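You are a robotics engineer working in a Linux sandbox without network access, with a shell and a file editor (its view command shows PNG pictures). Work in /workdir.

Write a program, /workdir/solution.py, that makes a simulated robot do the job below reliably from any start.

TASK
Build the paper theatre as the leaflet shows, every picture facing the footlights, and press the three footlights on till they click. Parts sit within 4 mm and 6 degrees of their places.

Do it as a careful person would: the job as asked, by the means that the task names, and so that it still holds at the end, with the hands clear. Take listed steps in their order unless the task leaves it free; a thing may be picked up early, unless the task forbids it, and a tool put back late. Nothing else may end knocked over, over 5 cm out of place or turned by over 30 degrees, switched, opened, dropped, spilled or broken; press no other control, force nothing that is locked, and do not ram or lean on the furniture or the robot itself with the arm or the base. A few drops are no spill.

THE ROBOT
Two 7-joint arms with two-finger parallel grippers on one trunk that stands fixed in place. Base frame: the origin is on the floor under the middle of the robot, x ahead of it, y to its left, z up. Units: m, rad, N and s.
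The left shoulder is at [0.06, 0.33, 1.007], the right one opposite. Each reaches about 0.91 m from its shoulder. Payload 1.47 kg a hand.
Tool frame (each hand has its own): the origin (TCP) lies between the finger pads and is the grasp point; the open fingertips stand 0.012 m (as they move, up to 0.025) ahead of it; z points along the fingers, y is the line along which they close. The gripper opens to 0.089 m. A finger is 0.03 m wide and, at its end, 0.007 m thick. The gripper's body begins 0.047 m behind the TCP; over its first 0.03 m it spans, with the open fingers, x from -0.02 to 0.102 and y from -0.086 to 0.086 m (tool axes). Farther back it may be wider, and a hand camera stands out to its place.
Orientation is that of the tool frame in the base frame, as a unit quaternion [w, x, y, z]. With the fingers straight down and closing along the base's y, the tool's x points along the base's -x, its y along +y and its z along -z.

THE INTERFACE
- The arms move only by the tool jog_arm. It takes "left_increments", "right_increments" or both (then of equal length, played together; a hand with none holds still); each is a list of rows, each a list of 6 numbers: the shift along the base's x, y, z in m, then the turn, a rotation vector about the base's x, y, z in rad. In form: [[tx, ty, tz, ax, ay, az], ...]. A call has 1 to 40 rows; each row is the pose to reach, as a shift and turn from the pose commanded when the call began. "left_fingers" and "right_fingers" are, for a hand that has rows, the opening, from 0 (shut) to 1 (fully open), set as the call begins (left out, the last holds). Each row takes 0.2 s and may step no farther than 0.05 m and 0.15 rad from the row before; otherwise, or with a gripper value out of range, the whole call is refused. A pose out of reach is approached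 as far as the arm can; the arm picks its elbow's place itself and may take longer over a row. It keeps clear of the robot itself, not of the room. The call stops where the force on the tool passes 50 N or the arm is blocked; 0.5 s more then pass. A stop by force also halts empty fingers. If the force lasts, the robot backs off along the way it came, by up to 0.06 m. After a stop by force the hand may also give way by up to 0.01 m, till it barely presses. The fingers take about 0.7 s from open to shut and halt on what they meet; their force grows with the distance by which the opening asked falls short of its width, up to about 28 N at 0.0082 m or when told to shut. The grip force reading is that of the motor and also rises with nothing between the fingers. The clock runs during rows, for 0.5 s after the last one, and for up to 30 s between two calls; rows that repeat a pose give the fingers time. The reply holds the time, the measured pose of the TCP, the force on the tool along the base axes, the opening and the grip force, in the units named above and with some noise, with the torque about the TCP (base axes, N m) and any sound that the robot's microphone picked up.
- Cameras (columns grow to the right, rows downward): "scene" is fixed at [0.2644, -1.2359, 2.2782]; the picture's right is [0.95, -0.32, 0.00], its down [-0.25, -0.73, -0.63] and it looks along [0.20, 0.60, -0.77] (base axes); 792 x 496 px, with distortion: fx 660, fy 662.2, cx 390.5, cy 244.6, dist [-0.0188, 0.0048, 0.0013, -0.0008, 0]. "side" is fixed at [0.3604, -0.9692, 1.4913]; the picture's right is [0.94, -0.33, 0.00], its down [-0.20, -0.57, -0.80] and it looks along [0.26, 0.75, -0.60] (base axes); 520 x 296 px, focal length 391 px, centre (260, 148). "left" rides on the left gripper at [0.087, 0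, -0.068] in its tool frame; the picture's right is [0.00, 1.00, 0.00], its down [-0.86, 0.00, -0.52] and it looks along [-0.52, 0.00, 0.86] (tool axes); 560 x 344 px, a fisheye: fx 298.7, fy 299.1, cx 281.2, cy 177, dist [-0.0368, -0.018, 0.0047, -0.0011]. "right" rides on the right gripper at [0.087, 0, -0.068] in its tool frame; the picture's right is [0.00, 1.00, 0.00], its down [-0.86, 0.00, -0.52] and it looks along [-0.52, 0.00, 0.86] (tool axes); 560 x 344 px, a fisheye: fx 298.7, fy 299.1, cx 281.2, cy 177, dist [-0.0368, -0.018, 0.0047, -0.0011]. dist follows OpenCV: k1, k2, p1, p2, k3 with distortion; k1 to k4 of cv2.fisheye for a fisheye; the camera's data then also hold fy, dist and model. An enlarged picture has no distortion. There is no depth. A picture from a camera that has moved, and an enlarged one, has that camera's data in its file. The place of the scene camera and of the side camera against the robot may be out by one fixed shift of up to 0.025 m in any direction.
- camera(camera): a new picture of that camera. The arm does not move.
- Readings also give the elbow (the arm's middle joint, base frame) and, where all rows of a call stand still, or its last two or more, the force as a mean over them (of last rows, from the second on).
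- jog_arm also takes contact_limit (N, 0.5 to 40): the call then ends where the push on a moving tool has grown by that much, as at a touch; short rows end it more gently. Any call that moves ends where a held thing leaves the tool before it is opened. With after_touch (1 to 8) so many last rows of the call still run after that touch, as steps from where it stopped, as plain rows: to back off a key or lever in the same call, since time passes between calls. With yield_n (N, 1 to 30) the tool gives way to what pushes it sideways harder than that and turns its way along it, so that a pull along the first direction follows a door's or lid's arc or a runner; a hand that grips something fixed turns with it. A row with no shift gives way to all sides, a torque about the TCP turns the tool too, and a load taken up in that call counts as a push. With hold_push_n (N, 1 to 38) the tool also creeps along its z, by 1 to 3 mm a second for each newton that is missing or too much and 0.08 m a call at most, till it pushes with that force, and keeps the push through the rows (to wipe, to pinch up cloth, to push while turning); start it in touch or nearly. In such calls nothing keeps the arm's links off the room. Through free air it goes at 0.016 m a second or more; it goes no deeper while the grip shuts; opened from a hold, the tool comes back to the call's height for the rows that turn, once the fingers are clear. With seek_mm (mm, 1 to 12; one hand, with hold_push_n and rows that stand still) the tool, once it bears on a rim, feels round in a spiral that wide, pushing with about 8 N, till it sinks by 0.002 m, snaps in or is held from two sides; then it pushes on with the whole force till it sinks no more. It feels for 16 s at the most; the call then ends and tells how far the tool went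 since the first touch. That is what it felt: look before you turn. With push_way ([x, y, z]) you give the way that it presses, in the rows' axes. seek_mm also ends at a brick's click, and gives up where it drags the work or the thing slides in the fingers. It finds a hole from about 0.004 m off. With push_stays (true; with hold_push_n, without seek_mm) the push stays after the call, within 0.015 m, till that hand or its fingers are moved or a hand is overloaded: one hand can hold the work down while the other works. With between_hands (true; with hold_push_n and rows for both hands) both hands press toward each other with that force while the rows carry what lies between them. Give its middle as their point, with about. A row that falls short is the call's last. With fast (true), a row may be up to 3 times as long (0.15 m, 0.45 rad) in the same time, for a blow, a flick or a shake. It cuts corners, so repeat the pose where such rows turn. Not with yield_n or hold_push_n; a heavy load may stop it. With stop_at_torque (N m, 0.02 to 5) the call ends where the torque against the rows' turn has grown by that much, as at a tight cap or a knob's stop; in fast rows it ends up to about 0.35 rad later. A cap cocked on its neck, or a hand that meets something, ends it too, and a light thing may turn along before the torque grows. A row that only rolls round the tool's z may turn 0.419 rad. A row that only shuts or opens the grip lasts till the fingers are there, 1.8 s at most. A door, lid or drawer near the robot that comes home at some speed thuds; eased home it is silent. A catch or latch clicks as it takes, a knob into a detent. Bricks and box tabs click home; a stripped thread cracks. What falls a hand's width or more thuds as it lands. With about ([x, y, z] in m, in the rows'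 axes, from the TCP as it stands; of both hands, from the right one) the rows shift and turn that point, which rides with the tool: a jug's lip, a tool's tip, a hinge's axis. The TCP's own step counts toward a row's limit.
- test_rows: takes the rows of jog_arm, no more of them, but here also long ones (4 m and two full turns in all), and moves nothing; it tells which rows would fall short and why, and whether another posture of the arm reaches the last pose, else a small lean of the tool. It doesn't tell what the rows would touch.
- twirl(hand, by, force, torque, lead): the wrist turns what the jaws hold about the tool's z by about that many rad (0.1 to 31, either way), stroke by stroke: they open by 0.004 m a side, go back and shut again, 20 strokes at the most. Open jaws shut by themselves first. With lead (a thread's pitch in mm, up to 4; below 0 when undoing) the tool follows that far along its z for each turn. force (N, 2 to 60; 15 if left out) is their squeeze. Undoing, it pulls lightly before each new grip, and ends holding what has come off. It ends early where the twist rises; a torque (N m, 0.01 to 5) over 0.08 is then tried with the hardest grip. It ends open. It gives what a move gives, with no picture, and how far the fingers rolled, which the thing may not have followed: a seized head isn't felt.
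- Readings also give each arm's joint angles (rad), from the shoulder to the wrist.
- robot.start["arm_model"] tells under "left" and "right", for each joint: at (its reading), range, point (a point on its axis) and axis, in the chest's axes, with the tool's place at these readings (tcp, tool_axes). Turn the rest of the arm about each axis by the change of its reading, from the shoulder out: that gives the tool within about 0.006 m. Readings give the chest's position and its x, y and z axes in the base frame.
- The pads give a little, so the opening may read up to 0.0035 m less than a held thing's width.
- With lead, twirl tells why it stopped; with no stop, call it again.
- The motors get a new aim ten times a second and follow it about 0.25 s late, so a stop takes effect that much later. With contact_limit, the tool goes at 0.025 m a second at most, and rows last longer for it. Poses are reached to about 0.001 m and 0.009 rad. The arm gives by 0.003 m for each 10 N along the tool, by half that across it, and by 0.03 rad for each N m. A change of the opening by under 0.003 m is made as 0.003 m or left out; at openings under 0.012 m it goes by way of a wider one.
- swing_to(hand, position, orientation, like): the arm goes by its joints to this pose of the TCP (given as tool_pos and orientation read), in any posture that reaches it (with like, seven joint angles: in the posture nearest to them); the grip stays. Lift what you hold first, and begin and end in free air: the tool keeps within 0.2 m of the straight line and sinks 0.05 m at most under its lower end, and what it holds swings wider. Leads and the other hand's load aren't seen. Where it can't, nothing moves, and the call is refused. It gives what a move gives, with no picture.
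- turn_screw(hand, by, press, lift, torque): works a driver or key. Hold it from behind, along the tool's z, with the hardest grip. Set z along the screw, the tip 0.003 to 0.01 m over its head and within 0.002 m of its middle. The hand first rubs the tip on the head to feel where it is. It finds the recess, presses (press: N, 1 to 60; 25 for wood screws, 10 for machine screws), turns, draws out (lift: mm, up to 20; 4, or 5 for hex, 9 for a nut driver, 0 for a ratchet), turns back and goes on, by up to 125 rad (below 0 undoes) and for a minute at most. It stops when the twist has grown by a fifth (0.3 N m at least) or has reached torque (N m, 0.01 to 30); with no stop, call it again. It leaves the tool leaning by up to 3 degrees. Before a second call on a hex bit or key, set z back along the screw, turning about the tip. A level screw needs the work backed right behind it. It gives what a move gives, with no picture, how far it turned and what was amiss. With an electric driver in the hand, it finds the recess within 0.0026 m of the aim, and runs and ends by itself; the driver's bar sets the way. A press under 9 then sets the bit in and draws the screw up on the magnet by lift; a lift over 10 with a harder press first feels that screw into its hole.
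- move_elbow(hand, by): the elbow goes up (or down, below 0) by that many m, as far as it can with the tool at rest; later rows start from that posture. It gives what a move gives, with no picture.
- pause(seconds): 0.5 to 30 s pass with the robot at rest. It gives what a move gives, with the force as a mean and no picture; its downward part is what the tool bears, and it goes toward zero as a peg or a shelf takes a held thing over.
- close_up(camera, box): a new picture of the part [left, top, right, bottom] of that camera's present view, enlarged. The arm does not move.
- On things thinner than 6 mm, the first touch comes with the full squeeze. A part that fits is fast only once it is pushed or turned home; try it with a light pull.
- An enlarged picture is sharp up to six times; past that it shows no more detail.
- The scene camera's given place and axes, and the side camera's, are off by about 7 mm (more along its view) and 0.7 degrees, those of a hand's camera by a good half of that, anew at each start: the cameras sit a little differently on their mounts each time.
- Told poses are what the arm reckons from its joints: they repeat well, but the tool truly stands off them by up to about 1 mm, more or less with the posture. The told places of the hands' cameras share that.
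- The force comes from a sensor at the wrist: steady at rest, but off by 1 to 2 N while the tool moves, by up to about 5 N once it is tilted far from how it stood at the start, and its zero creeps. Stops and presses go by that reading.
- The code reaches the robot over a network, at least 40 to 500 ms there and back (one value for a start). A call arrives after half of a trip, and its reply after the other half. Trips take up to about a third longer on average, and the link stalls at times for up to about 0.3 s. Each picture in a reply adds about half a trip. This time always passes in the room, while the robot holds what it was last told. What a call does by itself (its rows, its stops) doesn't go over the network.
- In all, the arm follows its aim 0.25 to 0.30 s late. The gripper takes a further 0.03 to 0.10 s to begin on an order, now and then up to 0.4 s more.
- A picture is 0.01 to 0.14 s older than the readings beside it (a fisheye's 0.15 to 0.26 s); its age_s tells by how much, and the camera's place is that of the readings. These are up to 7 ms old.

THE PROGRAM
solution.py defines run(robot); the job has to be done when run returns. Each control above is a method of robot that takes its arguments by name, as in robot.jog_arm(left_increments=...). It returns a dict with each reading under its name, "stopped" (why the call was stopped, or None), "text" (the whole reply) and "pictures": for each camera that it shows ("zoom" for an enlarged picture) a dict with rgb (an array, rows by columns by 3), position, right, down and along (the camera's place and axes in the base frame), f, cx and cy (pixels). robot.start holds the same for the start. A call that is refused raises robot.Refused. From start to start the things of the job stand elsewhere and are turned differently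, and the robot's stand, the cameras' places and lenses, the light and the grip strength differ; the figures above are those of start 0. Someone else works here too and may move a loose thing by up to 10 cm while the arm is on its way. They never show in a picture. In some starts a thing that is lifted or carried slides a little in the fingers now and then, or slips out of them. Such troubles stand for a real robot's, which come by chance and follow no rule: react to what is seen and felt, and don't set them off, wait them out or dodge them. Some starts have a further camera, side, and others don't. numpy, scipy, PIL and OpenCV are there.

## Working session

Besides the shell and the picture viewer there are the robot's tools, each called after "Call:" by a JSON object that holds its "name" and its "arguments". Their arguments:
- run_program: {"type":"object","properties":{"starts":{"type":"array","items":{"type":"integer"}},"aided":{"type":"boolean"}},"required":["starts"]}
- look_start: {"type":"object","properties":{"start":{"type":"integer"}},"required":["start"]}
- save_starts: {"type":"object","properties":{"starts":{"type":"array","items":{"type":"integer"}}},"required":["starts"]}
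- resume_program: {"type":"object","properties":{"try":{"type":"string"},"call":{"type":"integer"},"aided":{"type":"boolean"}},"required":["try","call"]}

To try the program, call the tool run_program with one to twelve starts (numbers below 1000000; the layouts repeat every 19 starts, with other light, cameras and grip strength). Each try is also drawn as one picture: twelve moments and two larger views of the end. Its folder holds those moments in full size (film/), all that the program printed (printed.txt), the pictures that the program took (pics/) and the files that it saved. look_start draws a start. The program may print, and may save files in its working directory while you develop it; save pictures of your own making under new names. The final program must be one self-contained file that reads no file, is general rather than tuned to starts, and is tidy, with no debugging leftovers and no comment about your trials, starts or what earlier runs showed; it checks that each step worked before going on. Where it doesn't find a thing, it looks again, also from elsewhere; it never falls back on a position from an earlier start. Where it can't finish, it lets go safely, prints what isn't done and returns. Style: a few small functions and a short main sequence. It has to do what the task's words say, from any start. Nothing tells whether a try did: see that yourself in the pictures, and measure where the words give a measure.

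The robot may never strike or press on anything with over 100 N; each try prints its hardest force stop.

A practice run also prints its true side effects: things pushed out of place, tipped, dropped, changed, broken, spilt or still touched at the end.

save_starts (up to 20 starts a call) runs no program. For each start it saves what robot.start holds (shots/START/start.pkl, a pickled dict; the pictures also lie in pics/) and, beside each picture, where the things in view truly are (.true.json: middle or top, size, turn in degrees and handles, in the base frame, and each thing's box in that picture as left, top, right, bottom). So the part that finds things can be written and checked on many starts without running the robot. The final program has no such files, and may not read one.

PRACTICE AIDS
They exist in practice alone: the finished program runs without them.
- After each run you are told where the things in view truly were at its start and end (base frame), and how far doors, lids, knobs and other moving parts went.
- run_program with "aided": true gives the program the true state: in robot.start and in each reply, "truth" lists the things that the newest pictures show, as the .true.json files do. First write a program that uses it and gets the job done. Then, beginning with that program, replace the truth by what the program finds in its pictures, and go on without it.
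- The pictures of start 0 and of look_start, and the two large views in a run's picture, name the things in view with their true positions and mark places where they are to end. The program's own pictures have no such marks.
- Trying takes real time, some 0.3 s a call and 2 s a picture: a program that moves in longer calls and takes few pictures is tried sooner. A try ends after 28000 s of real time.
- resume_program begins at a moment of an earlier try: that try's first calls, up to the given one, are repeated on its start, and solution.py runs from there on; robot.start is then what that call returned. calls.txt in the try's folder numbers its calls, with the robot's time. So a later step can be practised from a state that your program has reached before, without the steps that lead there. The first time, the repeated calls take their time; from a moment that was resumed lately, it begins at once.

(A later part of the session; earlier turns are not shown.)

Call:
{"name": "run_program", "arguments": {"starts": [300,301,302,303,304,305,306,307,308,309,310,311]}}

```text
start 300: the program ran to its end; ended at 853 s after 491 calls; force stops 0; side effects: none; picture: runs/070_start300/film.png
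truly, at the start (base frame, m): theatre stage middle [0.701, -0.103, 0.758], turned -89.0 degrees; night sky backdrop middle [0.779, 0.182, 0.814], turned -89.0 degrees; pine cut-out middle [0.72, 0.256, 0.81], turned -89.0 degrees; pine cut-out middle [0.77, -0.445, 0.81], turned -90.0 degrees; cottage cut-out middle [0.645, -0.295, 0.782], turned -90.0 degrees; left oak cut-out middle [0.772, -0.377, 0.809], turned -90.0 degrees; right oak cut-out middle [0.72, 0.109, 0.809], turned -89.0 degrees; deer cut-out middle [0.656, 0.181, 0.785], turned -89.0 degrees; fern cut-out middle [0.655, 0.256, 0.77], turned -89.0 degrees; fern cut-out middle [0.645, -0.435, 0.77], turned -90.0 degrees; fox cut-out middle [0.656, 0.106, 0.774], turned -89.0 degrees; toadstool cut-out middle [0.645, -0.365, 0.769], turned -90.0 degrees; hare cut-out middle [0.6, 0.255, 0.773], turned -89.0 degrees; left curtain pillar middle [0.719, 0.179, 0.819], turned -89.0 degrees; right curtain pillar middle [0.772, -0.292, 0.819], turned -90.0 degrees; star crest middle [0.601, 0.15, 0.768], turned -89.0 degrees
truly, at the end (base frame, m): theatre stage middle [0.597, -0.094, 0.758], turned -91.0 degrees; night sky backdrop middle [0.668, -0.095, 0.825], turned -91.0 degrees; pine cut-out middle [0.64, -0.035, 0.821], turned -91.0 degrees; pine cut-out middle [0.638, -0.155, 0.821], turned -91.0 degrees; cottage cut-out middle [0.639, -0.09, 0.793], turned -91.0 degrees; left oak cut-out middle [0.614, -0.025, 0.82], turned -91.0 degrees; right oak cut-out middle [0.612, -0.164, 0.82], turned -91.0 degrees; deer cut-out middle [0.613, -0.119, 0.796], turned -91.0 degrees; fern cut-out middle [0.588, -0.034, 0.781], turned -91.0 degrees; fern cut-out middle [0.586, -0.154, 0.781], turned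 -91.0 degrees; fox cut-out middle [0.588, -0.079, 0.785], turned -91.0 degrees; toadstool cut-out middle [0.562, -0.055, 0.78], turned -91.0 degrees; hare cut-out middle [0.56, -0.124, 0.784], turned -91.0 degrees; left curtain pillar middle [0.562, -0.006, 0.83], turned -91.0 degrees; right curtain pillar middle [0.56, -0.179, 0.83], turned -91.0 degrees; star crest middle [0.561, -0.094, 0.923], turned -91.0 degrees
The theatre is built and its footlights are on.

start 301: the program ran to its end; ended at 1010 s after 484 calls; force stops 0; side effects: none; picture: runs/070_start301/film.png
truly, at the start (base frame, m): theatre stage middle [0.635, -0.036, 0.758], turned 15.0 degrees; night sky backdrop middle [0.718, 0.235, 0.814], turned -90.0 degrees; pine cut-out middle [0.66, 0.31, 0.81], turned -90.0 degrees; pine cut-out middle [0.732, -0.419, 0.81], turned -88.0 degrees; cottage cut-out middle [0.603, -0.273, 0.782], turned -88.0 degrees; left oak cut-out middle [0.732, -0.351, 0.809], turned -88.0 degrees; right oak cut-out middle [0.658, 0.163, 0.809], turned -90.0 degrees; deer cut-out middle [0.595, 0.236, 0.785], turned -90.0 degrees; fern cut-out middle [0.595, 0.31, 0.77], turned -90.0 degrees; fern cut-out middle [0.607, -0.413, 0.77], turned -88.0 degrees; fox cut-out middle [0.595, 0.16, 0.774], turned -90.0 degrees; toadstool cut-out middle [0.605, -0.343, 0.769], turned -88.0 degrees; hare cut-out middle [0.54, 0.31, 0.773], turned -90.0 degrees; left curtain pillar middle [0.658, 0.233, 0.819], turned -90.0 degrees; right curtain pillar middle [0.729, -0.266, 0.819], turned -88.0 degrees; star crest middle [0.54, 0.205, 0.768], turned -90.0 degrees
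truly, at the end (base frame, m): theatre stage middle [0.538, -0.054, 0.758], turned -87.0 degrees; night sky backdrop middle [0.606, -0.05, 0.825], turned -87.0 degrees; pine cut-out middle [0.577, 0.008, 0.821], turned -87.0 degrees; pine cut-out middle [0.583, -0.112, 0.821], turned -87.0 degrees; cottage cut-out middle [0.579, -0.047, 0.793], turned -87.0 degrees; left oak cut-out middle [0.55, 0.016, 0.82], turned -87.0 degrees; right oak cut-out middle [0.557, -0.123, 0.82], turned -87.0 degrees; deer cut-out middle [0.555, -0.079, 0.796], turned -87.0 degrees; fern cut-out middle [0.524, 0.005, 0.781], turned -87.0 degrees; fern cut-out middle [0.531, -0.114, 0.781], turned -87.0 degrees; fox cut-out middle [0.527, -0.041, 0.785], turned -87.0 degrees; toadstool cut-out middle [0.499, -0.018, 0.78], turned -87.0 degrees; hare cut-out middle [0.503, -0.086, 0.784], turned -87.0 degrees; left curtain pillar middle [0.497, 0.03, 0.83], turned -87.0 degrees; right curtain pillar middle [0.506, -0.142, 0.83], turned -87.0 degrees; star crest middle [0.502, -0.056, 0.923], turned -87.0 degrees
The theatre is built and its footlights are on.

start 302: the program ran to its end; ended at 1009 s after 493 calls; force stops 0; side effects: none; picture: runs/070_start302/film.png
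truly, at the start (base frame, m): theatre stage middle [0.58, -0.097, 0.758], turned -96.0 degrees; night sky backdrop middle [0.689, 0.175, 0.814], turned -90.0 degrees; pine cut-out middle [0.631, 0.25, 0.81], turned -90.0 degrees; pine cut-out middle [0.674, -0.473, 0.81], turned -93.0 degrees; cottage cut-out middle [0.556, -0.318, 0.782], turned -93.0 degrees; left oak cut-out middle [0.679, -0.406, 0.809], turned -93.0 degrees; right oak cut-out middle [0.628, 0.103, 0.809], turned -90.0 degrees; deer cut-out middle [0.565, 0.176, 0.785], turned -90.0 degrees; fern cut-out middle [0.566, 0.25, 0.77], turned -90.0 degrees; fern cut-out middle [0.55, -0.458, 0.77], turned -93.0 degrees; fox cut-out middle [0.565, 0.1, 0.774], turned -90.0 degrees; toadstool cut-out middle [0.553, -0.388, 0.769], turned -93.0 degrees; hare cut-out middle [0.511, 0.251, 0.773], turned -90.0 degrees; left curtain pillar middle [0.628, 0.173, 0.819], turned -90.0 degrees; right curtain pillar middle [0.683, -0.321, 0.819], turned -93.0 degrees; star crest middle [0.51, 0.146, 0.768], turned -90.0 degrees
truly, at the end (base frame, m): theatre stage middle [0.492, -0.105, 0.758], turned -91.0 degrees; night sky backdrop middle [0.561, -0.105, 0.825], turned -91.0 degrees; pine cut-out middle [0.535, -0.045, 0.821], turned -91.0 degrees; pine cut-out middle [0.534, -0.166, 0.821], turned -91.0 degrees; cottage cut-out middle [0.534, -0.1, 0.793], turned -91.0 degrees; left oak cut-out middle [0.509, -0.036, 0.82], turned -90.0 degrees; right oak cut-out middle [0.508, -0.174, 0.82], turned -91.0 degrees; deer cut-out middle [0.508, -0.13, 0.796], turned -91.0 degrees; fern cut-out middle [0.483, -0.044, 0.781], turned -91.0 degrees; fern cut-out middle [0.482, -0.165, 0.781], turned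 -91.0 degrees; fox cut-out middle [0.483, -0.091, 0.785], turned -91.0 degrees; toadstool cut-out middle [0.457, -0.066, 0.78], turned -91.0 degrees; hare cut-out middle [0.456, -0.135, 0.784], turned -91.0 degrees; left curtain pillar middle [0.458, -0.017, 0.83], turned -90.0 degrees; right curtain pillar middle [0.456, -0.191, 0.83], turned -91.0 degrees; star crest middle [0.457, -0.105, 0.923], turned -91.0 degrees
The theatre is built and its footlights are on.

start 303: the program ran to its end; ended at 1023 s after 485 calls; force stops 0; side effects: none; picture: runs/070_start303/film.png
truly, at the start (base frame, m): theatre stage middle [0.651, -0.131, 0.758], turned -93.0 degrees; night sky backdrop middle [0.768, 0.135, 0.814], turned -90.0 degrees; pine cut-out middle [0.71, 0.21, 0.81], turned -90.0 degrees; pine cut-out middle [0.783, -0.476, 0.81], turned -83.0 degrees; cottage cut-out middle [0.64, -0.343, 0.782], turned -83.0 degrees; left oak cut-out middle [0.776, -0.409, 0.809], turned -83.0 degrees; right oak cut-out middle [0.708, 0.063, 0.809], turned -90.0 degrees; deer cut-out middle [0.645, 0.136, 0.785], turned -90.0 degrees; fern cut-out middle [0.645, 0.21, 0.77], turned -90.0 degrees; fern cut-out middle [0.658, -0.482, 0.77], turned -83.0 degrees; fox cut-out middle [0.645, 0.06, 0.774], turned -90.0 degrees; toadstool cut-out middle [0.649, -0.413, 0.769], turned -83.0 degrees; hare cut-out middle [0.59, 0.21, 0.773], turned -90.0 degrees; left curtain pillar middle [0.708, 0.133, 0.819], turned -90.0 degrees; right curtain pillar middle [0.766, -0.325, 0.819], turned -83.0 degrees; star crest middle [0.59, 0.105, 0.768], turned -90.0 degrees
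truly, at the end (base frame, m): theatre stage middle [0.583, -0.141, 0.758], turned -93.0 degrees; night sky backdrop middle [0.651, -0.144, 0.825], turned -93.0 degrees; pine cut-out middle [0.628, -0.083, 0.821], turned -93.0 degrees; pine cut-out middle [0.622, -0.203, 0.821], turned -93.0 degrees; cottage cut-out middle [0.625, -0.138, 0.793], turned -93.0 degrees; left oak cut-out middle [0.602, -0.072, 0.82], turned -93.0 degrees; right oak cut-out middle [0.595, -0.212, 0.82], turned -93.0 degrees; deer cut-out middle [0.598, -0.167, 0.796], turned -93.0 degrees; fern cut-out middle [0.576, -0.081, 0.781], turned -93.0 degrees; fern cut-out middle [0.57, -0.2, 0.781], turned -93.0 degrees; fox cut-out middle [0.574, -0.127, 0.785], turned -93.0 degrees; toadstool cut-out middle [0.549, -0.101, 0.78], turned -93.0 degrees; hare cut-out middle [0.546, -0.17, 0.784], turned -93.0 degrees; left curtain pillar middle [0.551, -0.053, 0.83], turned -93.0 degrees; right curtain pillar middle [0.543, -0.226, 0.83], turned -93.0 degrees; star crest middle [0.546, -0.139, 0.923], turned -93.0 degrees
The theatre is built and its footlights are on.

start 304: the program ran to its end; ended at 1489 s after 695 calls; force stops 0; side effects: none; picture: runs/070_start304/film.png
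truly, at the start (base frame, m): theatre stage middle [0.693, -0.146, 0.758], turned 90.0 degrees; night sky backdrop middle [0.779, 0.136, 0.814], turned -90.0 degrees; pine cut-out middle [0.72, 0.21, 0.81], turned -90.0 degrees; pine cut-out middle [0.783, -0.497, 0.81], turned -80.0 degrees; cottage cut-out middle [0.635, -0.37, 0.782], turned -80.0 degrees; left oak cut-out middle [0.774, -0.43, 0.809], turned -80.0 degrees; right oak cut-out middle [0.72, 0.063, 0.809], turned -90.0 degrees; deer cut-out middle [0.656, 0.135, 0.785], turned -90.0 degrees; fern cut-out middle [0.655, 0.21, 0.77], turned -90.0 degrees; fern cut-out middle [0.658, -0.508, 0.77], turned -80.0 degrees; fox cut-out middle [0.656, 0.06, 0.774], turned -90.0 degrees; toadstool cut-out middle [0.647, -0.439, 0.769], turned -80.0 degrees; hare cut-out middle [0.6, 0.209, 0.773], turned -90.0 degrees; left curtain pillar middle [0.719, 0.133, 0.819], turned -90.0 degrees; right curtain pillar middle [0.76, -0.346, 0.819], turned -80.0 degrees; star crest middle [0.601, 0.104, 0.768], turned -90.0 degrees
truly, at the end (base frame, m): theatre stage middle [0.598, -0.154, 0.758], turned -90.0 degrees; night sky backdrop middle [0.666, -0.154, 0.825], turned -90.0 degrees; pine cut-out middle [0.64, -0.095, 0.821], turned -90.0 degrees; pine cut-out middle [0.641, -0.214, 0.821], turned -90.0 degrees; cottage cut-out middle [0.64, -0.149, 0.793], turned -90.0 degrees; left oak cut-out middle [0.614, -0.085, 0.82], turned -90.0 degrees; right oak cut-out middle [0.615, -0.223, 0.82], turned -89.0 degrees; deer cut-out middle [0.614, -0.18, 0.796], turned -90.0 degrees; fern cut-out middle [0.588, -0.094, 0.781], turned -90.0 degrees; fern cut-out middle [0.589, -0.215, 0.781], turned -90.0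 degrees; fox cut-out middle [0.588, -0.14, 0.785], turned -90.0 degrees; toadstool cut-out middle [0.562, -0.117, 0.78], turned -90.0 degrees; hare cut-out middle [0.562, -0.184, 0.784], turned -89.0 degrees; left curtain pillar middle [0.562, -0.068, 0.83], turned -89.0 degrees; right curtain pillar middle [0.563, -0.241, 0.83], turned -90.0 degrees; star crest middle [0.563, -0.154, 0.923], turned -90.0 degrees
Trouble with the left fern: stopped in row 4 (left hand): the held thing left the tool; the commanded pose is now the measured one
Trouble with the right fern: stopped in row 7 (right hand): the held thing left the tool; the commanded pose is now the measured one
The theatre is built and its footlights are on.

start 305: the program ran to its end; ended at 1331 s after 589 calls; force stops 0; side effects: none; picture: runs/070_start305/film.png
truly, at the start (base frame, m): theatre stage middle [0.665, -0.128, 0.758], turned 88.0 degrees; night sky backdrop middle [0.768, 0.135, 0.814], turned -90.0 degrees; pine cut-out middle [0.71, 0.21, 0.81], turned -90.0 degrees; pine cut-out middle [0.788, -0.469, 0.81], turned -83.0 degrees; cottage cut-out middle [0.645, -0.336, 0.782], turned -83.0 degrees; left oak cut-out middle [0.781, -0.401, 0.809], turned -83.0 degrees; right oak cut-out middle [0.708, 0.063, 0.809], turned -90.0 degrees; deer cut-out middle [0.645, 0.136, 0.785], turned -90.0 degrees; fern cut-out middle [0.645, 0.21, 0.77], turned -90.0 degrees; fern cut-out middle [0.663, -0.475, 0.77], turned -83.0 degrees; fox cut-out middle [0.645, 0.06, 0.774], turned -90.0 degrees; toadstool cut-out middle [0.654, -0.405, 0.769], turned -83.0 degrees; hare cut-out middle [0.59, 0.21, 0.773], turned -90.0 degrees; left curtain pillar middle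 [0.708, 0.133, 0.819], turned -90.0 degrees; right curtain pillar middle [0.771, -0.317, 0.819], turned -83.0 degrees; star crest middle [0.59, 0.105, 0.768], turned -90.0 degrees
truly, at the end (base frame, m): theatre stage middle [0.583, -0.14, 0.758], turned -87.0 degrees; night sky backdrop middle [0.652, -0.137, 0.825], turned -87.0 degrees; pine cut-out middle [0.622, -0.078, 0.821], turned -87.0 degrees; pine cut-out middle [0.628, -0.198, 0.821], turned -87.0 degrees; cottage cut-out middle [0.624, -0.133, 0.793], turned -87.0 degrees; left oak cut-out middle [0.769, -0.403, 0.809], turned -83.0 degrees; right oak cut-out middle [0.782, 0.033, 0.76], turned -157.0 degrees; deer cut-out middle [0.6, -0.164, 0.796], turned -87.0 degrees; fern cut-out middle [0.645, 0.21, 0.77], turned -90.0 degrees; fern cut-out middle [0.647, -0.475, 0.77], turned -83.0 degrees; fox cut-out middle [0.645, 0.06, 0.774], turned -90.0 degrees; toadstool cut-out middle [0.639, -0.406, 0.769], turned -83.0 degrees; hare cut-out middle [0.59, 0.21, 0.773], turned -90.0 degrees; left curtain pillar middle [0.71, 0.133, 0.819], turned -90.0 degrees; right curtain pillar middle [0.76, -0.319, 0.819], turned -83.0 degrees; star crest middle [0.59, 0.105, 0.768], turned -90.0 degrees
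Trouble with the cottage: stopped in row 4 (right hand): the held thing left the tool; the commanded pose is now the measured one
Trouble with the right pine: stopped in row 4 (right hand): the held thing left the tool; the commanded pose is now the measured one
Trouble with the right oak: stopped in row 5 (left hand): the held thing left the tool; the commanded pose is now the measured one
Trouble with the right oak: the fingers missed the right oak
Trouble with the right oak: the fingers missed the right oak
Trouble with the right oak: the fingers missed the right oak
Trouble with the right oak: the fingers missed the right oak
Trouble with the right oak: stopped in row 4 (left hand): the held thing left the tool; the commanded pose is now the measured one
Gave up: the right oak could not be put in. Not put in: right oak, left oak, fox, left fern, right fern, toadstool, hare, left pillar, right pillar, beam, crest, left footlight, middle footlight, right footlight.

start 306: the program ran to its end; ended at 945 s after 519 calls; force stops 0; side effects: none; picture: runs/070_start306/film.png
truly, at the start (base frame, m): theatre stage middle [0.643, -0.194, 0.758], turned -13.0 degrees; night sky backdrop middle [0.718, 0.085, 0.814], turned -90.0 degrees; pine cut-out middle [0.66, 0.16, 0.81], turned -90.0 degrees; pine cut-out middle [0.723, -0.571, 0.81], turned -91.0 degrees; cottage cut-out middle [0.602, -0.418, 0.782], turned -91.0 degrees; left oak cut-out middle [0.727, -0.503, 0.809], turned -91.0 degrees; right oak cut-out middle [0.658, 0.012, 0.809], turned -90.0 degrees; deer cut-out middle [0.595, 0.086, 0.785], turned -90.0 degrees; fern cut-out middle [0.595, 0.16, 0.77], turned -90.0 degrees; fern cut-out middle [0.598, -0.558, 0.77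], turned -91.0 degrees; fox cut-out middle [0.595, 0.01, 0.774], turned -90.0 degrees; toadstool cut-out middle [0.6, -0.488, 0.769], turned -91.0 degrees; hare cut-out middle [0.54, 0.16, 0.773], turned -90.0 degrees; left curtain pillar middle [0.658, 0.083, 0.819], turned -90.0 degrees; right curtain pillar middle [0.729, -0.418, 0.819], turned -91.0 degrees; star crest middle [0.54, 0.055, 0.768], turned -90.0 degrees
truly, at the end (base frame, m): theatre stage middle [0.549, -0.198, 0.758], turned -87.0 degrees; night sky backdrop middle [0.617, -0.195, 0.825], turned -87.0 degrees; pine cut-out middle [0.591, -0.135, 0.821], turned -87.0 degrees; pine cut-out middle [0.594, -0.255, 0.821], turned -87.0 degrees; cottage cut-out middle [0.59, -0.191, 0.793], turned -87.0 degrees; left oak cut-out middle [0.562, -0.127, 0.82], turned -87.0 degrees; right oak cut-out middle [0.569, -0.267, 0.82], turned -87.0 degrees; deer cut-out middle [0.566, -0.222, 0.796], turned -87.0 degrees; fern cut-out middle [0.536, -0.139, 0.781], turned -87.0 degrees; fern cut-out middle [0.542, -0.258, 0.781], turned -87.0 degrees; fox cut-out middle [0.538, -0.185, 0.785], turned -87.0 degrees; toadstool cut-out middle [0.511, -0.162, 0.78], turned -87.0 degrees; hare cut-out middle [0.515, -0.23, 0.784], turned -87.0 degrees; left curtain pillar middle [0.509, -0.113, 0.83], turned -87.0 degrees; right curtain pillar middle [0.518, -0.286, 0.83], turned -87.0 degrees; star crest middle [0.513, -0.2, 0.923], turned -87.0 degrees
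Trouble with the beam: the fingers missed the beam
The theatre is built and its footlights are on.

start 307: the program ran to its end; ended at 890 s after 464 calls; force stops 0; side effects: none; picture: runs/070_start307/film.png
truly, at the start (base frame, m): theatre stage middle [0.662, -0.15, 0.758], turned -85.0 degrees; night sky backdrop middle [0.768, 0.135, 0.814], turned -90.0 degrees; pine cut-out middle [0.71, 0.21, 0.81], turned -90.0 degrees; pine cut-out middle [0.781, -0.502, 0.81], turned -85.0 degrees; cottage cut-out middle [0.644, -0.363, 0.782], turned -85.0 degrees; left oak cut-out middle [0.777, -0.434, 0.809], turned -85.0 degrees; right oak cut-out middle [0.708, 0.063, 0.809], turned -90.0 degrees; deer cut-out middle [0.645, 0.136, 0.785], turned -90.0 degrees; fern cut-out middle [0.645, 0.21, 0.77], turned -90.0 degrees; fern cut-out middle [0.655, -0.502, 0.77], turned -85.0 degrees; fox cut-out middle [0.645, 0.06, 0.774], turned -90.0 degrees; toadstool cut-out middle [0.65, -0.433, 0.769], turned -85.0 degrees; hare cut-out middle [0.59, 0.21, 0.773], turned -90.0 degrees; left curtain pillar middle [0.708, 0.133, 0.819], turned -90.0 degrees; right curtain pillar middle [0.77, -0.35, 0.819], turned -85.0 degrees; star crest middle [0.59, 0.105, 0.768], turned -90.0 degrees
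truly, at the end (base frame, m): theatre stage middle [0.589, -0.151, 0.758], turned -88.0 degrees; night sky backdrop middle [0.657, -0.149, 0.825], turned -88.0 degrees; pine cut-out middle [0.628, -0.09, 0.821], turned -88.0 degrees; pine cut-out middle [0.633, -0.209, 0.821], turned -88.0 degrees; cottage cut-out middle [0.63, -0.145, 0.793], turned -88.0 degrees; left oak cut-out middle [0.602, -0.081, 0.82], turned -88.0 degrees; right oak cut-out middle [0.607, -0.22, 0.82], turned -88.0 degrees; deer cut-out middle [0.605, -0.176, 0.796], turned -88.0 degrees; fern cut-out middle [0.576, -0.092, 0.781], turned -88.0 degrees; fern cut-out middle [0.581, -0.211, 0.781], turned -88.0 degrees; fox cut-out middle [0.578, -0.138, 0.785], turned -88.0 degrees; toadstool cut-out middle [0.551, -0.114, 0.78], turned -88.0 degrees; hare cut-out middle [0.554, -0.183, 0.784], turned -88.0 degrees; left curtain pillar middle [0.549, -0.066, 0.83], turned -88.0 degrees; right curtain pillar middle [0.556, -0.239, 0.83], turned -88.0 degrees; star crest middle [0.553, -0.153, 0.923], turned -88.0 degrees
The theatre is built and its footlights are on.

start 308: the program ran to its end; ended at 1412 s after 651 calls; force stops 0; side effects: none; picture: runs/070_start308/film.png
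truly, at the start (base frame, m): theatre stage middle [0.71, -0.186, 0.758], turned -85.0 degrees; night sky backdrop middle [0.768, 0.085, 0.814], turned -90.0 degrees; pine cut-out middle [0.71, 0.16, 0.81], turned -90.0 degrees; pine cut-out middle [0.783, -0.554, 0.81], turned -87.0 degrees; cottage cut-out middle [0.651, -0.41, 0.782], turned -87.0 degrees; left oak cut-out middle [0.782, -0.486, 0.809], turned -87.0 degrees; right oak cut-out middle [0.708, 0.013, 0.809], turned -90.0 degrees; deer cut-out middle [0.645, 0.086, 0.785], turned -90.0 degrees; fern cut-out middle [0.645, 0.16, 0.77], turned -90.0 degrees; fern cut-out middle [0.658, -0.55, 0.77], turned -87.0 degrees; fox cut-out middle [0.645, 0.01, 0.774], turned -90.0 degrees; toadstool cut-out middle [0.655, -0.48, 0.769], turned -87.0 degrees; hare cut-out middle [0.59, 0.16, 0.773], turned -90.0 degrees; left curtain pillar middle [0.708, 0.083, 0.819], turned -90.0 degrees; right curtain pillar middle [0.778, -0.401, 0.819], turned -87.0 degrees; star crest middle [0.59, 0.055, 0.768], turned -90.0 degrees
truly, at the end (base frame, m): theatre stage middle [0.582, -0.202, 0.758], turned -88.0 degrees; night sky backdrop middle [0.65, -0.2, 0.825], turned -88.0 degrees; pine cut-out middle [0.622, -0.141, 0.821], turned -88.0 degrees; pine cut-out middle [0.626, -0.261, 0.821], turned -88.0 degrees; cottage cut-out middle [0.624, -0.196, 0.793], turned -88.0 degrees; left oak cut-out middle [0.596, -0.132, 0.82], turned -88.0 degrees; right oak cut-out middle [0.601, -0.271, 0.82], turned -88.0 degrees; deer cut-out middle [0.599, -0.227, 0.796], turned -88.0 degrees; fern cut-out middle [0.57, -0.143, 0.781], turned -88.0 degrees; fern cut-out middle [0.574, -0.263, 0.781], turned -88.0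 degrees; fox cut-out middle [0.572, -0.189, 0.785], turned -88.0 degrees; toadstool cut-out middle [0.545, -0.166, 0.78], turned -88.0 degrees; hare cut-out middle [0.547, -0.234, 0.784], turned -88.0 degrees; left curtain pillar middle [0.543, -0.117, 0.83], turned -88.0 degrees; right curtain pillar middle [0.549, -0.29, 0.83], turned -88.0 degrees; star crest middle [0.546, -0.203, 0.923], turned -89.0 degrees
Trouble with the left pillar: stopped in row 5 (left hand): the held thing left the tool; the commanded pose is now the measured one
Trouble with the beam: stopped in row 3 (right hand): the held thing left the tool; the commanded pose is now the measured one
Trouble with the beam: stopped in row 4 (right hand): the held thing left the tool; the commanded pose is now the measured one
Trouble with the beam: the fingers missed the beam
The theatre is built and its footlights are on.

start 309: the program ran to its end; ended at 865 s after 489 calls; force stops 0; side effects: none; picture: runs/070_start309/film.png
truly, at the start (base frame, m): theatre stage middle [0.652, -0.066, 0.758], turned -6.0 degrees; night sky backdrop middle [0.768, 0.185, 0.814], turned -90.0 degrees; pine cut-out middle [0.71, 0.26, 0.81], turned -90.0 degrees; pine cut-out middle [0.77, -0.445, 0.81], turned -90.0 degrees; cottage cut-out middle [0.645, -0.295, 0.782], turned -90.0 degrees; left oak cut-out middle [0.772, -0.377, 0.809], turned -90.0 degrees; right oak cut-out middle [0.708, 0.113, 0.809], turned -90.0 degrees; deer cut-out middle [0.645, 0.186, 0.785], turned -90.0 degrees; fern cut-out middle [0.645, 0.26, 0.77], turned -90.0 degrees; fern cut-out middle [0.645, -0.435, 0.77], turned -90.0 degrees; fox cut-out middle [0.645, 0.11, 0.774], turned -90.0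 degrees; toadstool cut-out middle [0.645, -0.365, 0.769], turned -90.0 degrees; hare cut-out middle [0.59, 0.26, 0.773], turned -90.0 degrees; left curtain pillar middle [0.708, 0.183, 0.819], turned -90.0 degrees; right curtain pillar middle [0.772, -0.292, 0.819], turned -90.0 degrees; star crest middle [0.59, 0.155, 0.768], turned -90.0 degrees
truly, at the end (base frame, m): theatre stage middle [0.585, -0.093, 0.758], turned -87.0 degrees; night sky backdrop middle [0.653, -0.089, 0.825], turned -87.0 degrees; pine cut-out middle [0.624, -0.03, 0.821], turned -87.0 degrees; pine cut-out middle [0.63, -0.151, 0.821], turned -87.0 degrees; cottage cut-out middle [0.627, -0.086, 0.793], turned -87.0 degrees; left oak cut-out middle [0.598, -0.022, 0.82], turned -87.0 degrees; right oak cut-out middle [0.604, -0.161, 0.82], turned -87.0 degrees; deer cut-out middle [0.602, -0.117, 0.796], turned -87.0 degrees; fern cut-out middle [0.572, -0.033, 0.781], turned -87.0 degrees; fern cut-out middle [0.578, -0.153, 0.781], turned -87.0 degrees; fox cut-out middle [0.575, -0.079, 0.785], turned -87.0 degrees; toadstool cut-out middle [0.547, -0.056, 0.78], turned -87.0 degrees; hare cut-out middle [0.551, -0.125, 0.784], turned -87.0 degrees; left curtain pillar middle [0.545, -0.008, 0.83], turned -87.0 degrees; right curtain pillar middle [0.553, -0.18, 0.83], turned -87.0 degrees; star crest middle [0.549, -0.094, 0.923], turned -87.0 degrees
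The theatre is built and its footlights are on.

start 310: the program ran to its end; ended at 930 s after 502 calls; force stops 0; side effects: none; picture: runs/070_start310/film.png
truly, at the start (base frame, m): theatre stage middle [0.68, 0.003, 0.758], turned 164.0 degrees; night sky backdrop middle [0.772, 0.28, 0.814], turned -89.0 degrees; pine cut-out middle [0.713, 0.354, 0.81], turned -89.0 degrees; pine cut-out middle [0.771, -0.363, 0.81], turned -94.0 degrees; cottage cut-out middle [0.657, -0.205, 0.782], turned -94.0 degrees; left oak cut-out middle [0.778, -0.296, 0.809], turned -94.0 degrees; right oak cut-out middle [0.713, 0.206, 0.809], turned -89.0 degrees; deer cut-out middle [0.649, 0.279, 0.785], turned -89.0 degrees; fern cut-out middle [0.648, 0.353, 0.77], turned -89.0 degrees; fern cut-out middle [0.647, -0.344, 0.77], turned -94.0 degrees; fox cut-out middle [0.65, 0.203, 0.774], turned -89.0 degrees; toadstool cut-out middle [0.652, -0.275, 0.769], turned -94.0 degrees; hare cut-out middle [0.593, 0.352, 0.773], turned -89.0 degrees; left curtain pillar middle [0.712, 0.276, 0.819], turned -89.0 degrees; right curtain pillar middle [0.784, -0.211, 0.819], turned -94.0 degrees; star crest middle [0.594, 0.247, 0.768], turned -89.0 degrees
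truly, at the end (base frame, m): theatre stage middle [0.594, 0.0, 0.758], turned -92.0 degrees; night sky backdrop middle [0.662, -0.002, 0.825], turned -92.0 degrees; pine cut-out middle [0.639, 0.059, 0.821], turned -92.0 degrees; pine cut-out middle [0.634, -0.062, 0.821], turned -92.0 degrees; cottage cut-out middle [0.637, 0.003, 0.793], turned -92.0 degrees; left oak cut-out middle [0.613, 0.069, 0.82], turned -92.0 degrees; right oak cut-out middle [0.608, -0.07, 0.82], turned -93.0 degrees; deer cut-out middle [0.609, -0.026, 0.796], turned -92.0 degrees; fern cut-out middle [0.587, 0.061, 0.781], turned -92.0 degrees; fern cut-out middle [0.582, -0.059, 0.781], turned -92.0 degrees; fox cut-out middle [0.585, 0.015, 0.785], turned -92.0 degrees; toadstool cut-out middle [0.56, 0.04, 0.78], turned -92.0 degrees; hare cut-out middle [0.557, -0.029, 0.784], turned -92.0 degrees; left curtain pillar middle [0.562, 0.089, 0.83], turned -93.0 degrees; right curtain pillar middle [0.555, -0.085, 0.83], turned -92.0 degrees; star crest middle [0.558, 0.002, 0.923], turned -92.0 degrees
The theatre is built and its footlights are on.

start 311: the program ran to its end; ended at 908 s after 496 calls; force stops 0; side effects: none; picture: runs/070_start311/film.png
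truly, at the start (base frame, m): theatre stage middle [0.66, -0.004, 0.758], turned -173.0 degrees; night sky backdrop middle [0.787, 0.24, 0.814], turned -88.0 degrees; pine cut-out middle [0.727, 0.313, 0.81], turned -88.0 degrees; pine cut-out middle [0.77, -0.37, 0.81], turned -88.0 degrees; cottage cut-out middle [0.641, -0.224, 0.782], turned -88.0 degrees; left oak cut-out middle [0.77, -0.303, 0.809], turned -88.0 degrees; right oak cut-out middle [0.73, 0.166, 0.809], turned -88.0 degrees; deer cut-out middle [0.664, 0.237, 0.785], turned -88.0 degrees; fern cut-out middle [0.662, 0.311, 0.77], turned -88.0 degrees; fern cut-out middle [0.645, -0.364, 0.77], turned -88.0 degrees; fox cut-out middle [0.667, 0.161, 0.774], turned -88.0 degrees; toadstool cut-out middle [0.643, -0.294, 0.769], turned -88.0 degrees; hare cut-out middle [0.607, 0.309, 0.773], turned -88.0 degrees; left curtain pillar middle [0.727, 0.236, 0.819], turned -88.0 degrees; right curtain pillar middle [0.768, -0.218, 0.819], turned -88.0 degrees; star crest middle [0.61, 0.204, 0.768], turned -88.0 degrees
truly, at the end (base frame, m): theatre stage middle [0.59, -0.029, 0.758], turned -93.0 degrees; night sky backdrop middle [0.658, -0.033, 0.825], turned -93.0 degrees; pine cut-out middle [0.635, 0.029, 0.821], turned -93.0 degrees; pine cut-out middle [0.629, -0.091, 0.821], turned -93.0 degrees; cottage cut-out middle [0.632, -0.027, 0.793], turned -93.0 degrees; left oak cut-out middle [0.61, 0.039, 0.82], turned -93.0 degrees; right oak cut-out middle [0.603, -0.1, 0.82], turned -93.0 degrees; deer cut-out middle [0.605, -0.055, 0.796], turned -93.0 degrees; fern cut-out middle [0.583, 0.031, 0.781], turned -93.0 degrees; fern cut-out middle [0.577, -0.089, 0.781], turned -93.0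 degrees; fox cut-out middle [0.581, -0.015, 0.785], turned -93.0 degrees; toadstool cut-out middle [0.556, 0.01, 0.78], turned -93.0 degrees; hare cut-out middle [0.553, -0.058, 0.784], turned -93.0 degrees; left curtain pillar middle [0.559, 0.059, 0.83], turned -93.0 degrees; right curtain pillar middle [0.55, -0.114, 0.83], turned -93.0 degrees; star crest middle [0.554, -0.027, 0.923], turned -93.0 degrees
The theatre is built and its footlights are on.
```

```bash
cd /workdir && ls runs/070_start305 runs/070_start305/film | head -40; ls runs/070_start305/pics | wc -l; cat tab.py | head -40; cat dev.py | head -50
```

```text
runs/070_start305:
calls.txt
film
film.png
pics
printed.txt
solution.py

runs/070_start305/film:
00_0s.png
01_40s.png
02_83s.png
03_131s.png
04_200s.png
05_280s.png
06_376s.png
07_528s.png
08_759s.png
09_962s.png
10_1165s.png
11_1331s.png
242
import sys,glob,re
# only what is unusual; -a shows all
A='-a' in sys.argv; args=[a for a in sys.argv[1:] if a!='-a']
for d in sorted(glob.glob('/workdir/runs/%03d_*'%int(args[0]))):
    s=d.split('start')[-1]
    if len(args)>1 and s not in args[1:]: continue
    print('\n--- %s (L%d)'%(s,int(s)%19),end=''); part='setup'; shown=None; ins=0
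    def out(t):
        global shown
        if shown!=part: print('\n  %s:'%part,end=''); shown=part
        print(' '+t,end='')
    for l in open(d+'/log.txt'):
        k=l.split(' ')[0]; m=re.search(r'\[.*\]',l); x=eval(m[0]) if m and k in('OWN','HELD','IN','SEATED','GRIP','PORTAL') else None
        if k=='=====': part=l[6:-1]; ins=0
        elif k=='OWN' and not x: out('own None')
        elif k in('HELD','SEATED'):
            sc=float(l.split(' [')[0].split()[-1]); lim=3 if k=='HELD' else 1.6
            if A or sc<0.56 or max(map(abs,x[:3]))>lim or abs(x[4])>lim: out('%s %.2f %.1f,%.1f,%.1f r%.1f'%(k[0],sc,*x[:3],x[4]))
        elif k=='GRIP' and max(map(abs,x[:3]))>2: out('GRIP %.1f,%.1f,%.1f'%tuple(x[:3]))
        elif k=='IN':
            ins+=1
            if A or ins>2 or ins==2 and x[2]>2: out('IN %.1f,%.1f,%.1f'%tuple(x[:3]) if A else 'i%.0f'%x[2])
        elif k=='PORTAL': out('PORTAL %.1f,%.1f r%.1f'%(x[0],x[1],x[5]) if x else 'PORTAL None')
        elif k=='LEAN' and (A or max(abs(float(a)) for a in re.findall(r'-?\d+\.\d+(?:e-\d+)?',l))>1.1): out('LEAN '+' '.join('%.2f'%float(a) for a in re.findall(r'-?\d+\.\d+(?:e-\d+)?',l)))
        elif k in('PRINT','NOTE'): out('! '+re.sub(r'\.(?=[ \]])','',re.sub(r' +',' ',re.sub('Trouble with the .*?: ','T:',l[len(k)+1:-1])))[:110])
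        elif k=='PUSHED' and 'False' in l: out('P'+l[7:-1].replace(' ',''))
        elif k=='real': out(l.strip())
        elif 'TEXT' in l and re.search('left the tool|passed its|thud|other arm|crack',l): out('<'+l.strip()[5:110]+'>')
print()
import numpy as np, cv2, json, pickle
def proj(p,P):
    P=np.asarray(P,float); d=P-np.array(p['position']); x,y,z=d@np.array(p['right']),d@np.array(p['down']),d@np.array(p['along'])
    fy=p.get('fy',p['f']); m=p.get('model')
    if m=='fisheye':
        r=np.hypot(x,y)+1e-12; th=np.arctan2(r,z); k=p['dist']
        t=th*(1+k[0]*th**2+k[1]*th**4+k[2]*th**6+k[3]*th**8); a,b=t*x/r,t*y/r
    else:
        a,b=x/z,y/z
        if m=='radial':
            k=p['dist']; r2=a*a+b*b; s=1+k[0]*r2+k[1]*r2**2+k[4]*r2**3
            a,b=a*s+2*k[2]*a*b+k[3]*(r2+2*a*a), b*s+k[2]*(r2+2*b*b)+2*k[3]*a*b
    return np.stack([p['cx']+p['f']*a,p['cy']+fy*b],-1)
def load(path):
    p=json.load(open(path[:-4]+'.json')); p['rgb']=cv2.imread(path)[:,:,::-1].copy()
    for k in ('position','right','down','along'): p[k]=np.array(p[k])
    return p
def ortho(p,O,ex,ey,w,h,res):
    u,v=np.meshgrid(np.arange(w),np.arange(h))
    P=np.array(O)+res*(u[...,None]*np.array(ex)+v[...,None]*np.array(ey))
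    q=proj(p,P).astype(np.float32)
    return cv2.remap(p['rgb'],q[...,0],q[...,1],cv2.INTER_CUBIC)
def save(name,im): cv2.imwrite(name,im[:,:,::-1] if im.ndim==3 else im)
def tile(ims,n):
    h=max(i.shape[0] for i in ims);w=max(i.shape[1] for i in ims)
    W=np.zeros((h*((len(ims)+n-1)//n),w*n,3),np.uint8)
    for k,i in enumerate(ims):
        if i.ndim==2:i=np.dstack([i]*3)
        W[k//n*h:k//n*h+i.shape[0],k%n*w:k%n*w+i.shape[1]]=i
    return W
def pk(run,name):
    import glob
    return pickle.load(open(glob.glob(f'/workdir/runs/{run:03d}_*/{name}.pkl')[0],'rb'))
import glob, types
def sol():
    m=types.ModuleType('sol'); import sys; sys.modules['sol']=m
    exec(''.join(open(f).read() for f in sorted(glob.glob('/workdir/src/[1-8][0-9]_*.py'))),m.__dict__); return m
S=sol()
def V(run,start,n):
    d=pickle.load(open(glob.glob(f'/workdir/runs/{run:03d}_*t{start}/v{n}.pkl')[0],'rb'))
    d['picture']['rgb']=cv2.imdecode(d['picture']['rgb'],1); v=S.View(d['picture'],d['camera']); v.d=d; v.id=n; return v
def show(run,start,ns,cols=3,k=1):
    ims=[]
    for n in ns:
        im=V(run,start,n).picture['rgb'].copy(); cv2.putText(im,str(n),(4,18),0,0.6,(255,255,0),2); ims.append(cv2.resize(im,None,fx=k,fy=k,interpolation=cv2.INTER_AREA))
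    save('/workdir/v/a.png',tile(ims,cols))
r6=lambda m:None if m is None else np.round(S.six(m),2).tolist()
def rect(v,place,xs,ys,k,gain=2,tick=10):
    x,y=np.meshgrid(np.arange(xs[0],xs[1],1/k),np.arange(ys[1],ys[0],-1/k))
    im=np.nan_to_num(v.colours(S.apply(place,np.dstack([x,y,0*x]))))
```

View /workdir/runs/070_start305/film.png

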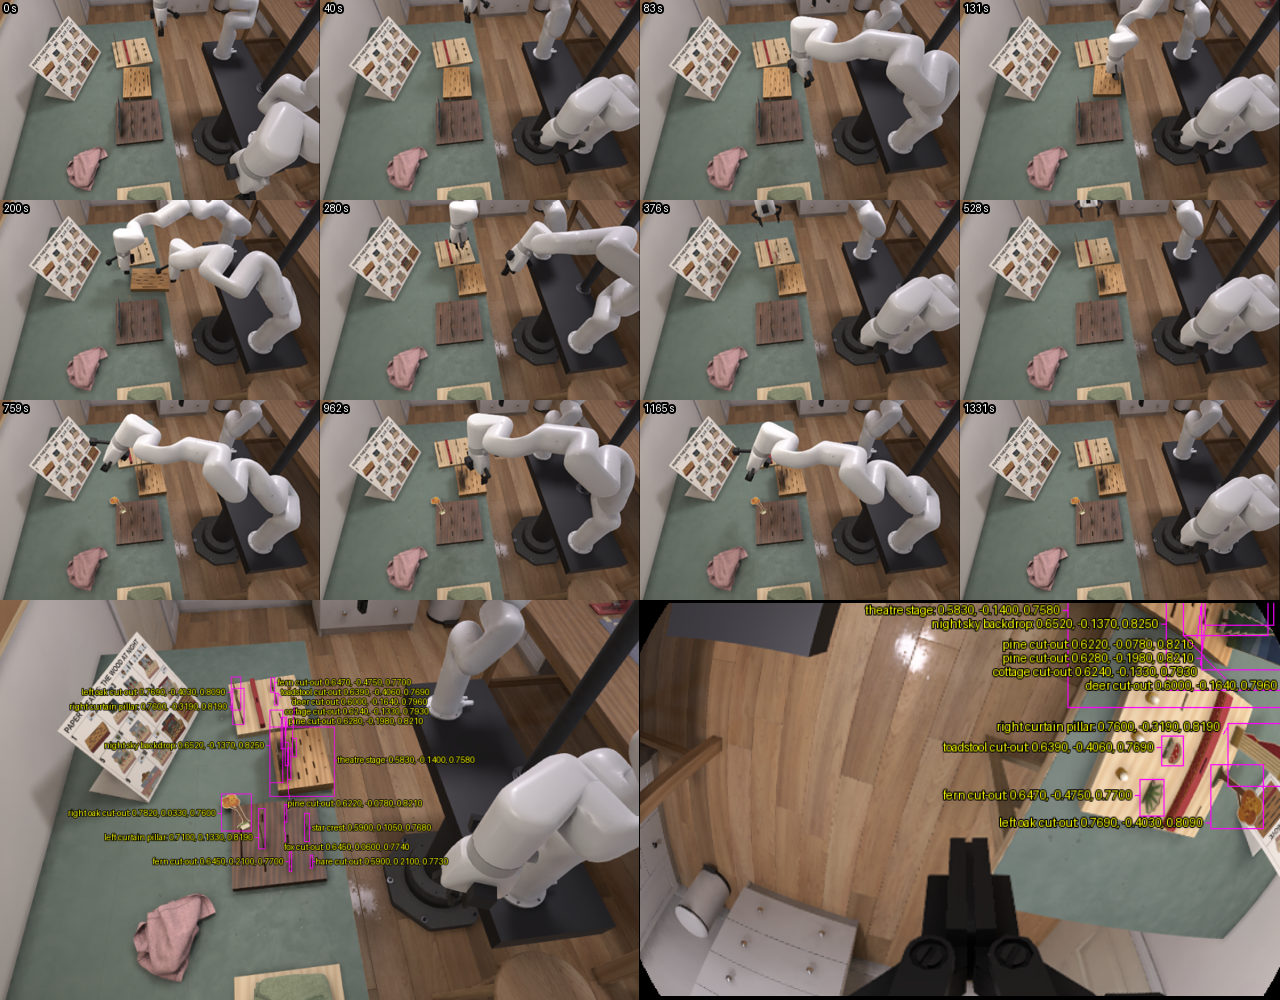

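```bash
cd /workdir && head -3 runs/070_start305/calls.txt | cut -c1-300; grep -n "left the tool" runs/070_start305/calls.txt | cut -c1-200; sed -n 335,420p runs/070_start305/calls.txt | cut -c1-170; ls runs/070_start305/pics | tail -30 | tr '\n' ' '; cat src/90_debug.py
```

```text
1 2.7 s swing_to
2 8.9 s swing_to
3 12.9 s jog_arm
335 747.7 s jog_arm
336 748.9 s jog_arm
337 749.9 s jog_arm
338 751.2 s jog_arm
339 752.2 s jog_arm
340 753.5 s jog_arm
341 754.7 s jog_arm
342 758.8 s jog_arm
343 759.6 s swing_to
344 763.2 s swing_to
345 767.3 s jog_arm
346 767.4 s camera
347 771.9 s jog_arm
348 772.0 s close_up
349 776.2 s jog_arm
350 776.3 s close_up
351 778.5 s swing_to
352 782.6 s jog_arm
353 783.7 s pause
354 783.8 s close_up
355 785.8 s jog_arm
356 786.9 s pause
357 787.0 s close_up
358 789.5 s jog_arm
359 790.6 s pause
360 790.7 s close_up
361 793.2 s jog_arm
362 794.3 s pause
363 794.4 s close_up
364 798.5 s jog_arm
365 799.6 s pause
366 799.7 s close_up
367 801.5 s jog_arm
368 802.6 s pause
369 802.7 s close_up
370 805.2 s jog_arm
371 806.3 s pause
372 806.4 s close_up
373 809.5 s swing_to
374 844.7 s jog_arm
375 845.9 s jog_arm
376 849.1 s jog_arm
377 851.6 s jog_arm
378 855.7 s jog_arm
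379 856.8 s pause
380 856.8 s close_up
381 859.4 s jog_arm
382 860.5 s pause
383 860.5 s close_up
384 863.1 s jog_arm
385 864.2 s pause
386 864.2 s close_up
387 868.4 s jog_arm
388 869.5 s pause
389 869.6 s close_up
390 871.3 s jog_arm
391 872.4 s pause
392 872.5 s close_up
393 875.0 s jog_arm
394 876.1 s pause
395 876.2 s close_up
396 879.2 s swing_to
397 911.8 s swing_to
398 911.9 s test_rows
399 913.1 s jog_arm
400 919.8 s jog_arm
401 926.7 s jog_arm
402 927.7 s jog_arm
403 929.2 s jog_arm
404 930.2 s jog_arm
405 931.5 s jog_arm
406 932.7 s jog_arm
407 934.0 s jog_arm
408 935.0 s jog_arm
409 936.2 s jog_arm
410 937.5 s jog_arm
411 938.7 s jog_arm
412 939.8 s jog_arm
413 941.0 s jog_arm
414 942.0 s jog_arm
415 943.5 s jog_arm
416 944.9 s jog_arm
417 946.2 s jog_arm
418 947.2 s jog_arm
419 949.0 s jog_arm
420 950.2 s jog_arm
549_zoom.json 549_zoom.png 552_zoom.json 552_zoom.png 555_zoom.json 555_zoom.png 558_zoom.json 558_zoom.png 561_zoom.json 561_zoom.png 592_left.json 592_left.png 594_zoom.json 594_zoom.png 596_zoom.json 596_zoom.png 601_zoom.json 601_zoom.png 604_zoom.json 604_zoom.png 607_zoom.json 607_zoom.png 610_zoom.json 610_zoom.png 613_zoom.json 613_zoom.png 616_zoom.json 616_zoom.png 619_zoom.json 619_zoom.png 

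# ---- development hooks
import pickle as _pk, builtins as _b, time as _t, inspect as _in, traceback as _tb
_f = open('log.txt', 'w'); _n = [0]; _calls = [0]; _truth = [None]
def log(*a): _b.print(*a, file=_f, flush=True)
def print(*a): log('PRINT', *a); _b.print(*a)
def r6(m): return None if m is None else np.round(six(m), 2).tolist()
def _who(): return '/'.join(f.function for f in _in.stack(0)[2:8] if f.function not in ('move', 'play', '_play', 'run', '_run', '<listcomp>', '<lambda>', '<module>', 'main', '_run_code', '_run_module_as_main', 'build', 'attempt', 'install', '_install', 'set_up'))
_play0 = Hand.play
def _play(s, tools, gap=None, **o):
    ok = _play0(s, tools, gap, **o); r = s.reply; h = s.name
    e = np.r_[(s.tool - tools[-1])[:3, 3], six(s.tool @ inv(tools[-1]))[3:]]
    log(f"  #{_calls[0]} t{r['clock']} {h[0]} {_who()} n{len(tools)} at", np.round(s.tool[:3, 3], 1).tolist(), 'e', np.round(e, 1).tolist(), 'F', r[h + '_wrist_force'], 'gap', round(s.gap, 1), r[h + '_gripper_force'], 'q', np.round(r[h + '_joint angles'], 1).tolist(), (r['stopped'] or '')[:18])
    text = ' | '.join(l for l in r['text'].split('\n') if l and 'as was asked' not in l and not l.startswith(('left_', 'right_', 'left joints', 'right joints', 'chest', 'clock', 'truth', 'stops so far')))
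    if text: log('     TEXT', text[:400])
    return ok
Hand.play = _play
_look0 = Hand.look
def _look(s, points=None):
    v = _look0(s, points); _n[0] += 1; v.id = _n[0]
    p = dict(v.picture); p['rgb'] = cv2.imencode('.png', p['rgb'])[1]
    _pk.dump(dict(picture=p, camera=v.camera, hand=s.name, tool=s.tool, mount=s.mount, who=_who(), truth=_truth[0]), open(f'v{v.id}.pkl', 'wb'))
    log(f'  #{_calls[0]} view {v.id} {s.name[0]} {_who()}', v.rgb.shape[:2])
    return v
Hand.look = _look
_fit0 = fit
def fit(view, board, place, *a, **k):
    out = _fit0(view, board, place, *a, **k)
    log(f'   fit v{getattr(view, "id", 0)} {board.name}', 'from', r6(place), 'moved', None if out is None else r6(inv(place) @ out))
    return out
_match0 = match
def match(view, sprite, places, span, *a, **k):
    out = _match0(view, sprite, places, span, *a, **k)
    if 'sort' not in _who() and 'locate' not in _who(): log(f'   match v{getattr(view, "id", 0)} {_who()} {out[0]:.2f}', r6(out[1]), 'off', r6(inv(places[len(places) // 2]) @ out[1]))
    return out
class _Spy:
    def __init__(s, r):
        s._r = r; s.start = r.start; s.Refused = r.Refused
        if 'FROM' in globals():
            s.start = {**_pk.load(open(f'/workdir/shots/{FROM}/start.pkl', 'rb')), **{k: v for k, v in r.start.items() if k != 'pictures'}}
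    def __getattr__(s, n):
        def call(**k):
            try: r = getattr(s._r, n)(**k)
            except s.Refused as e: log('  REFUSED', n, _who(), str(e)[:200]); raise
            _calls[0] += 1; _truth[0] = r.get('truth') or _truth[0]
            if n == 'swing_to': log(f"  #{_calls[0]} swing {k['hand'][0]} {_who()} q", np.round(r[k['hand'] + '_joint angles'], 1).tolist(), r['stopped'] or '')
            return r
        return call
import copy as _cp
def checkpoint(s):
    boards = [s.stage, *s.racks.values(), s.beam]
    _pk.dump(dict(clear=s.clear, boards=[(b.place, b.holes) for b in boards], mounts={k: h.mount for k, h in s.hands.items()}, spots=[(boards.index(p.board), p.spot, getattr(p, 'tilt', None)) for p in s.parts]), open(f'ck{_calls[0]}.pkl', 'wb'))
_install0 = Job.install
def _install(s, part):
    log('=====', part.name, _calls[0]); checkpoint(s)
    return _install0(s, part)
Job.install = _install
def restore(robot, path):
    job = Job(robot); d = _pk.load(open('/workdir/runs/' + path + '.pkl', 'rb')); _calls[0] = int(path.split('ck')[-1])
    boards = [job.stage, *job.racks.values(), job.beam]
    if 'first' in d:
        import glob; d0 = _pk.load(open(min(glob.glob('/workdir/runs/' + path.split('/')[0] + '/ck*.pkl'), key=lambda f: int(f.split('ck')[-1][:-4])), 'rb'))
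        job.clear = d['job']['clear']; job.stage.__dict__.update(d['stage'])
        for k in job.hands: job.hands[k].__dict__.update(d['hands'][k]); job.racks[k].__dict__.update(d['racks'][k])
        for p in job.parts:
            if p.name not in d['parts']: p.board, p.spot = job.stage, pose(*p.slot)
            elif type(p) in (Card, Backdrop): p.spot = pose(*d0['parts'][p.name]['source'])
        return job
    job.clear = d['clear']
    for b, (b.place, b.holes) in zip(boards, d['boards']): pass
    for k, h in job.hands.items(): h.mount = d['mounts'][k]
    for p, (k, p.spot, _) in zip(job.parts, d['spots']): p.board = boards[k]
    import glob; d0 = _pk.load(open(min(glob.glob('/workdir/runs/' + path.split('/')[0] + '/ck*.pkl'), key=lambda f: int(f.split('ck')[-1][:-4])), 'rb'))
    for p, (k, spot, _) in zip(job.parts, d0['spots']):
        if type(p) in (Card, Backdrop): p.home = spot
    return job
_run = run
def run(robot):
    t = _t.time()
    try: _run(_Spy(robot))
    except Exception: log(_tb.format_exc()); print(_tb.format_exc().split('\n')[-2])
    log('real', round(_t.time() - t), 'cpu', round(_t.process_time()))
```

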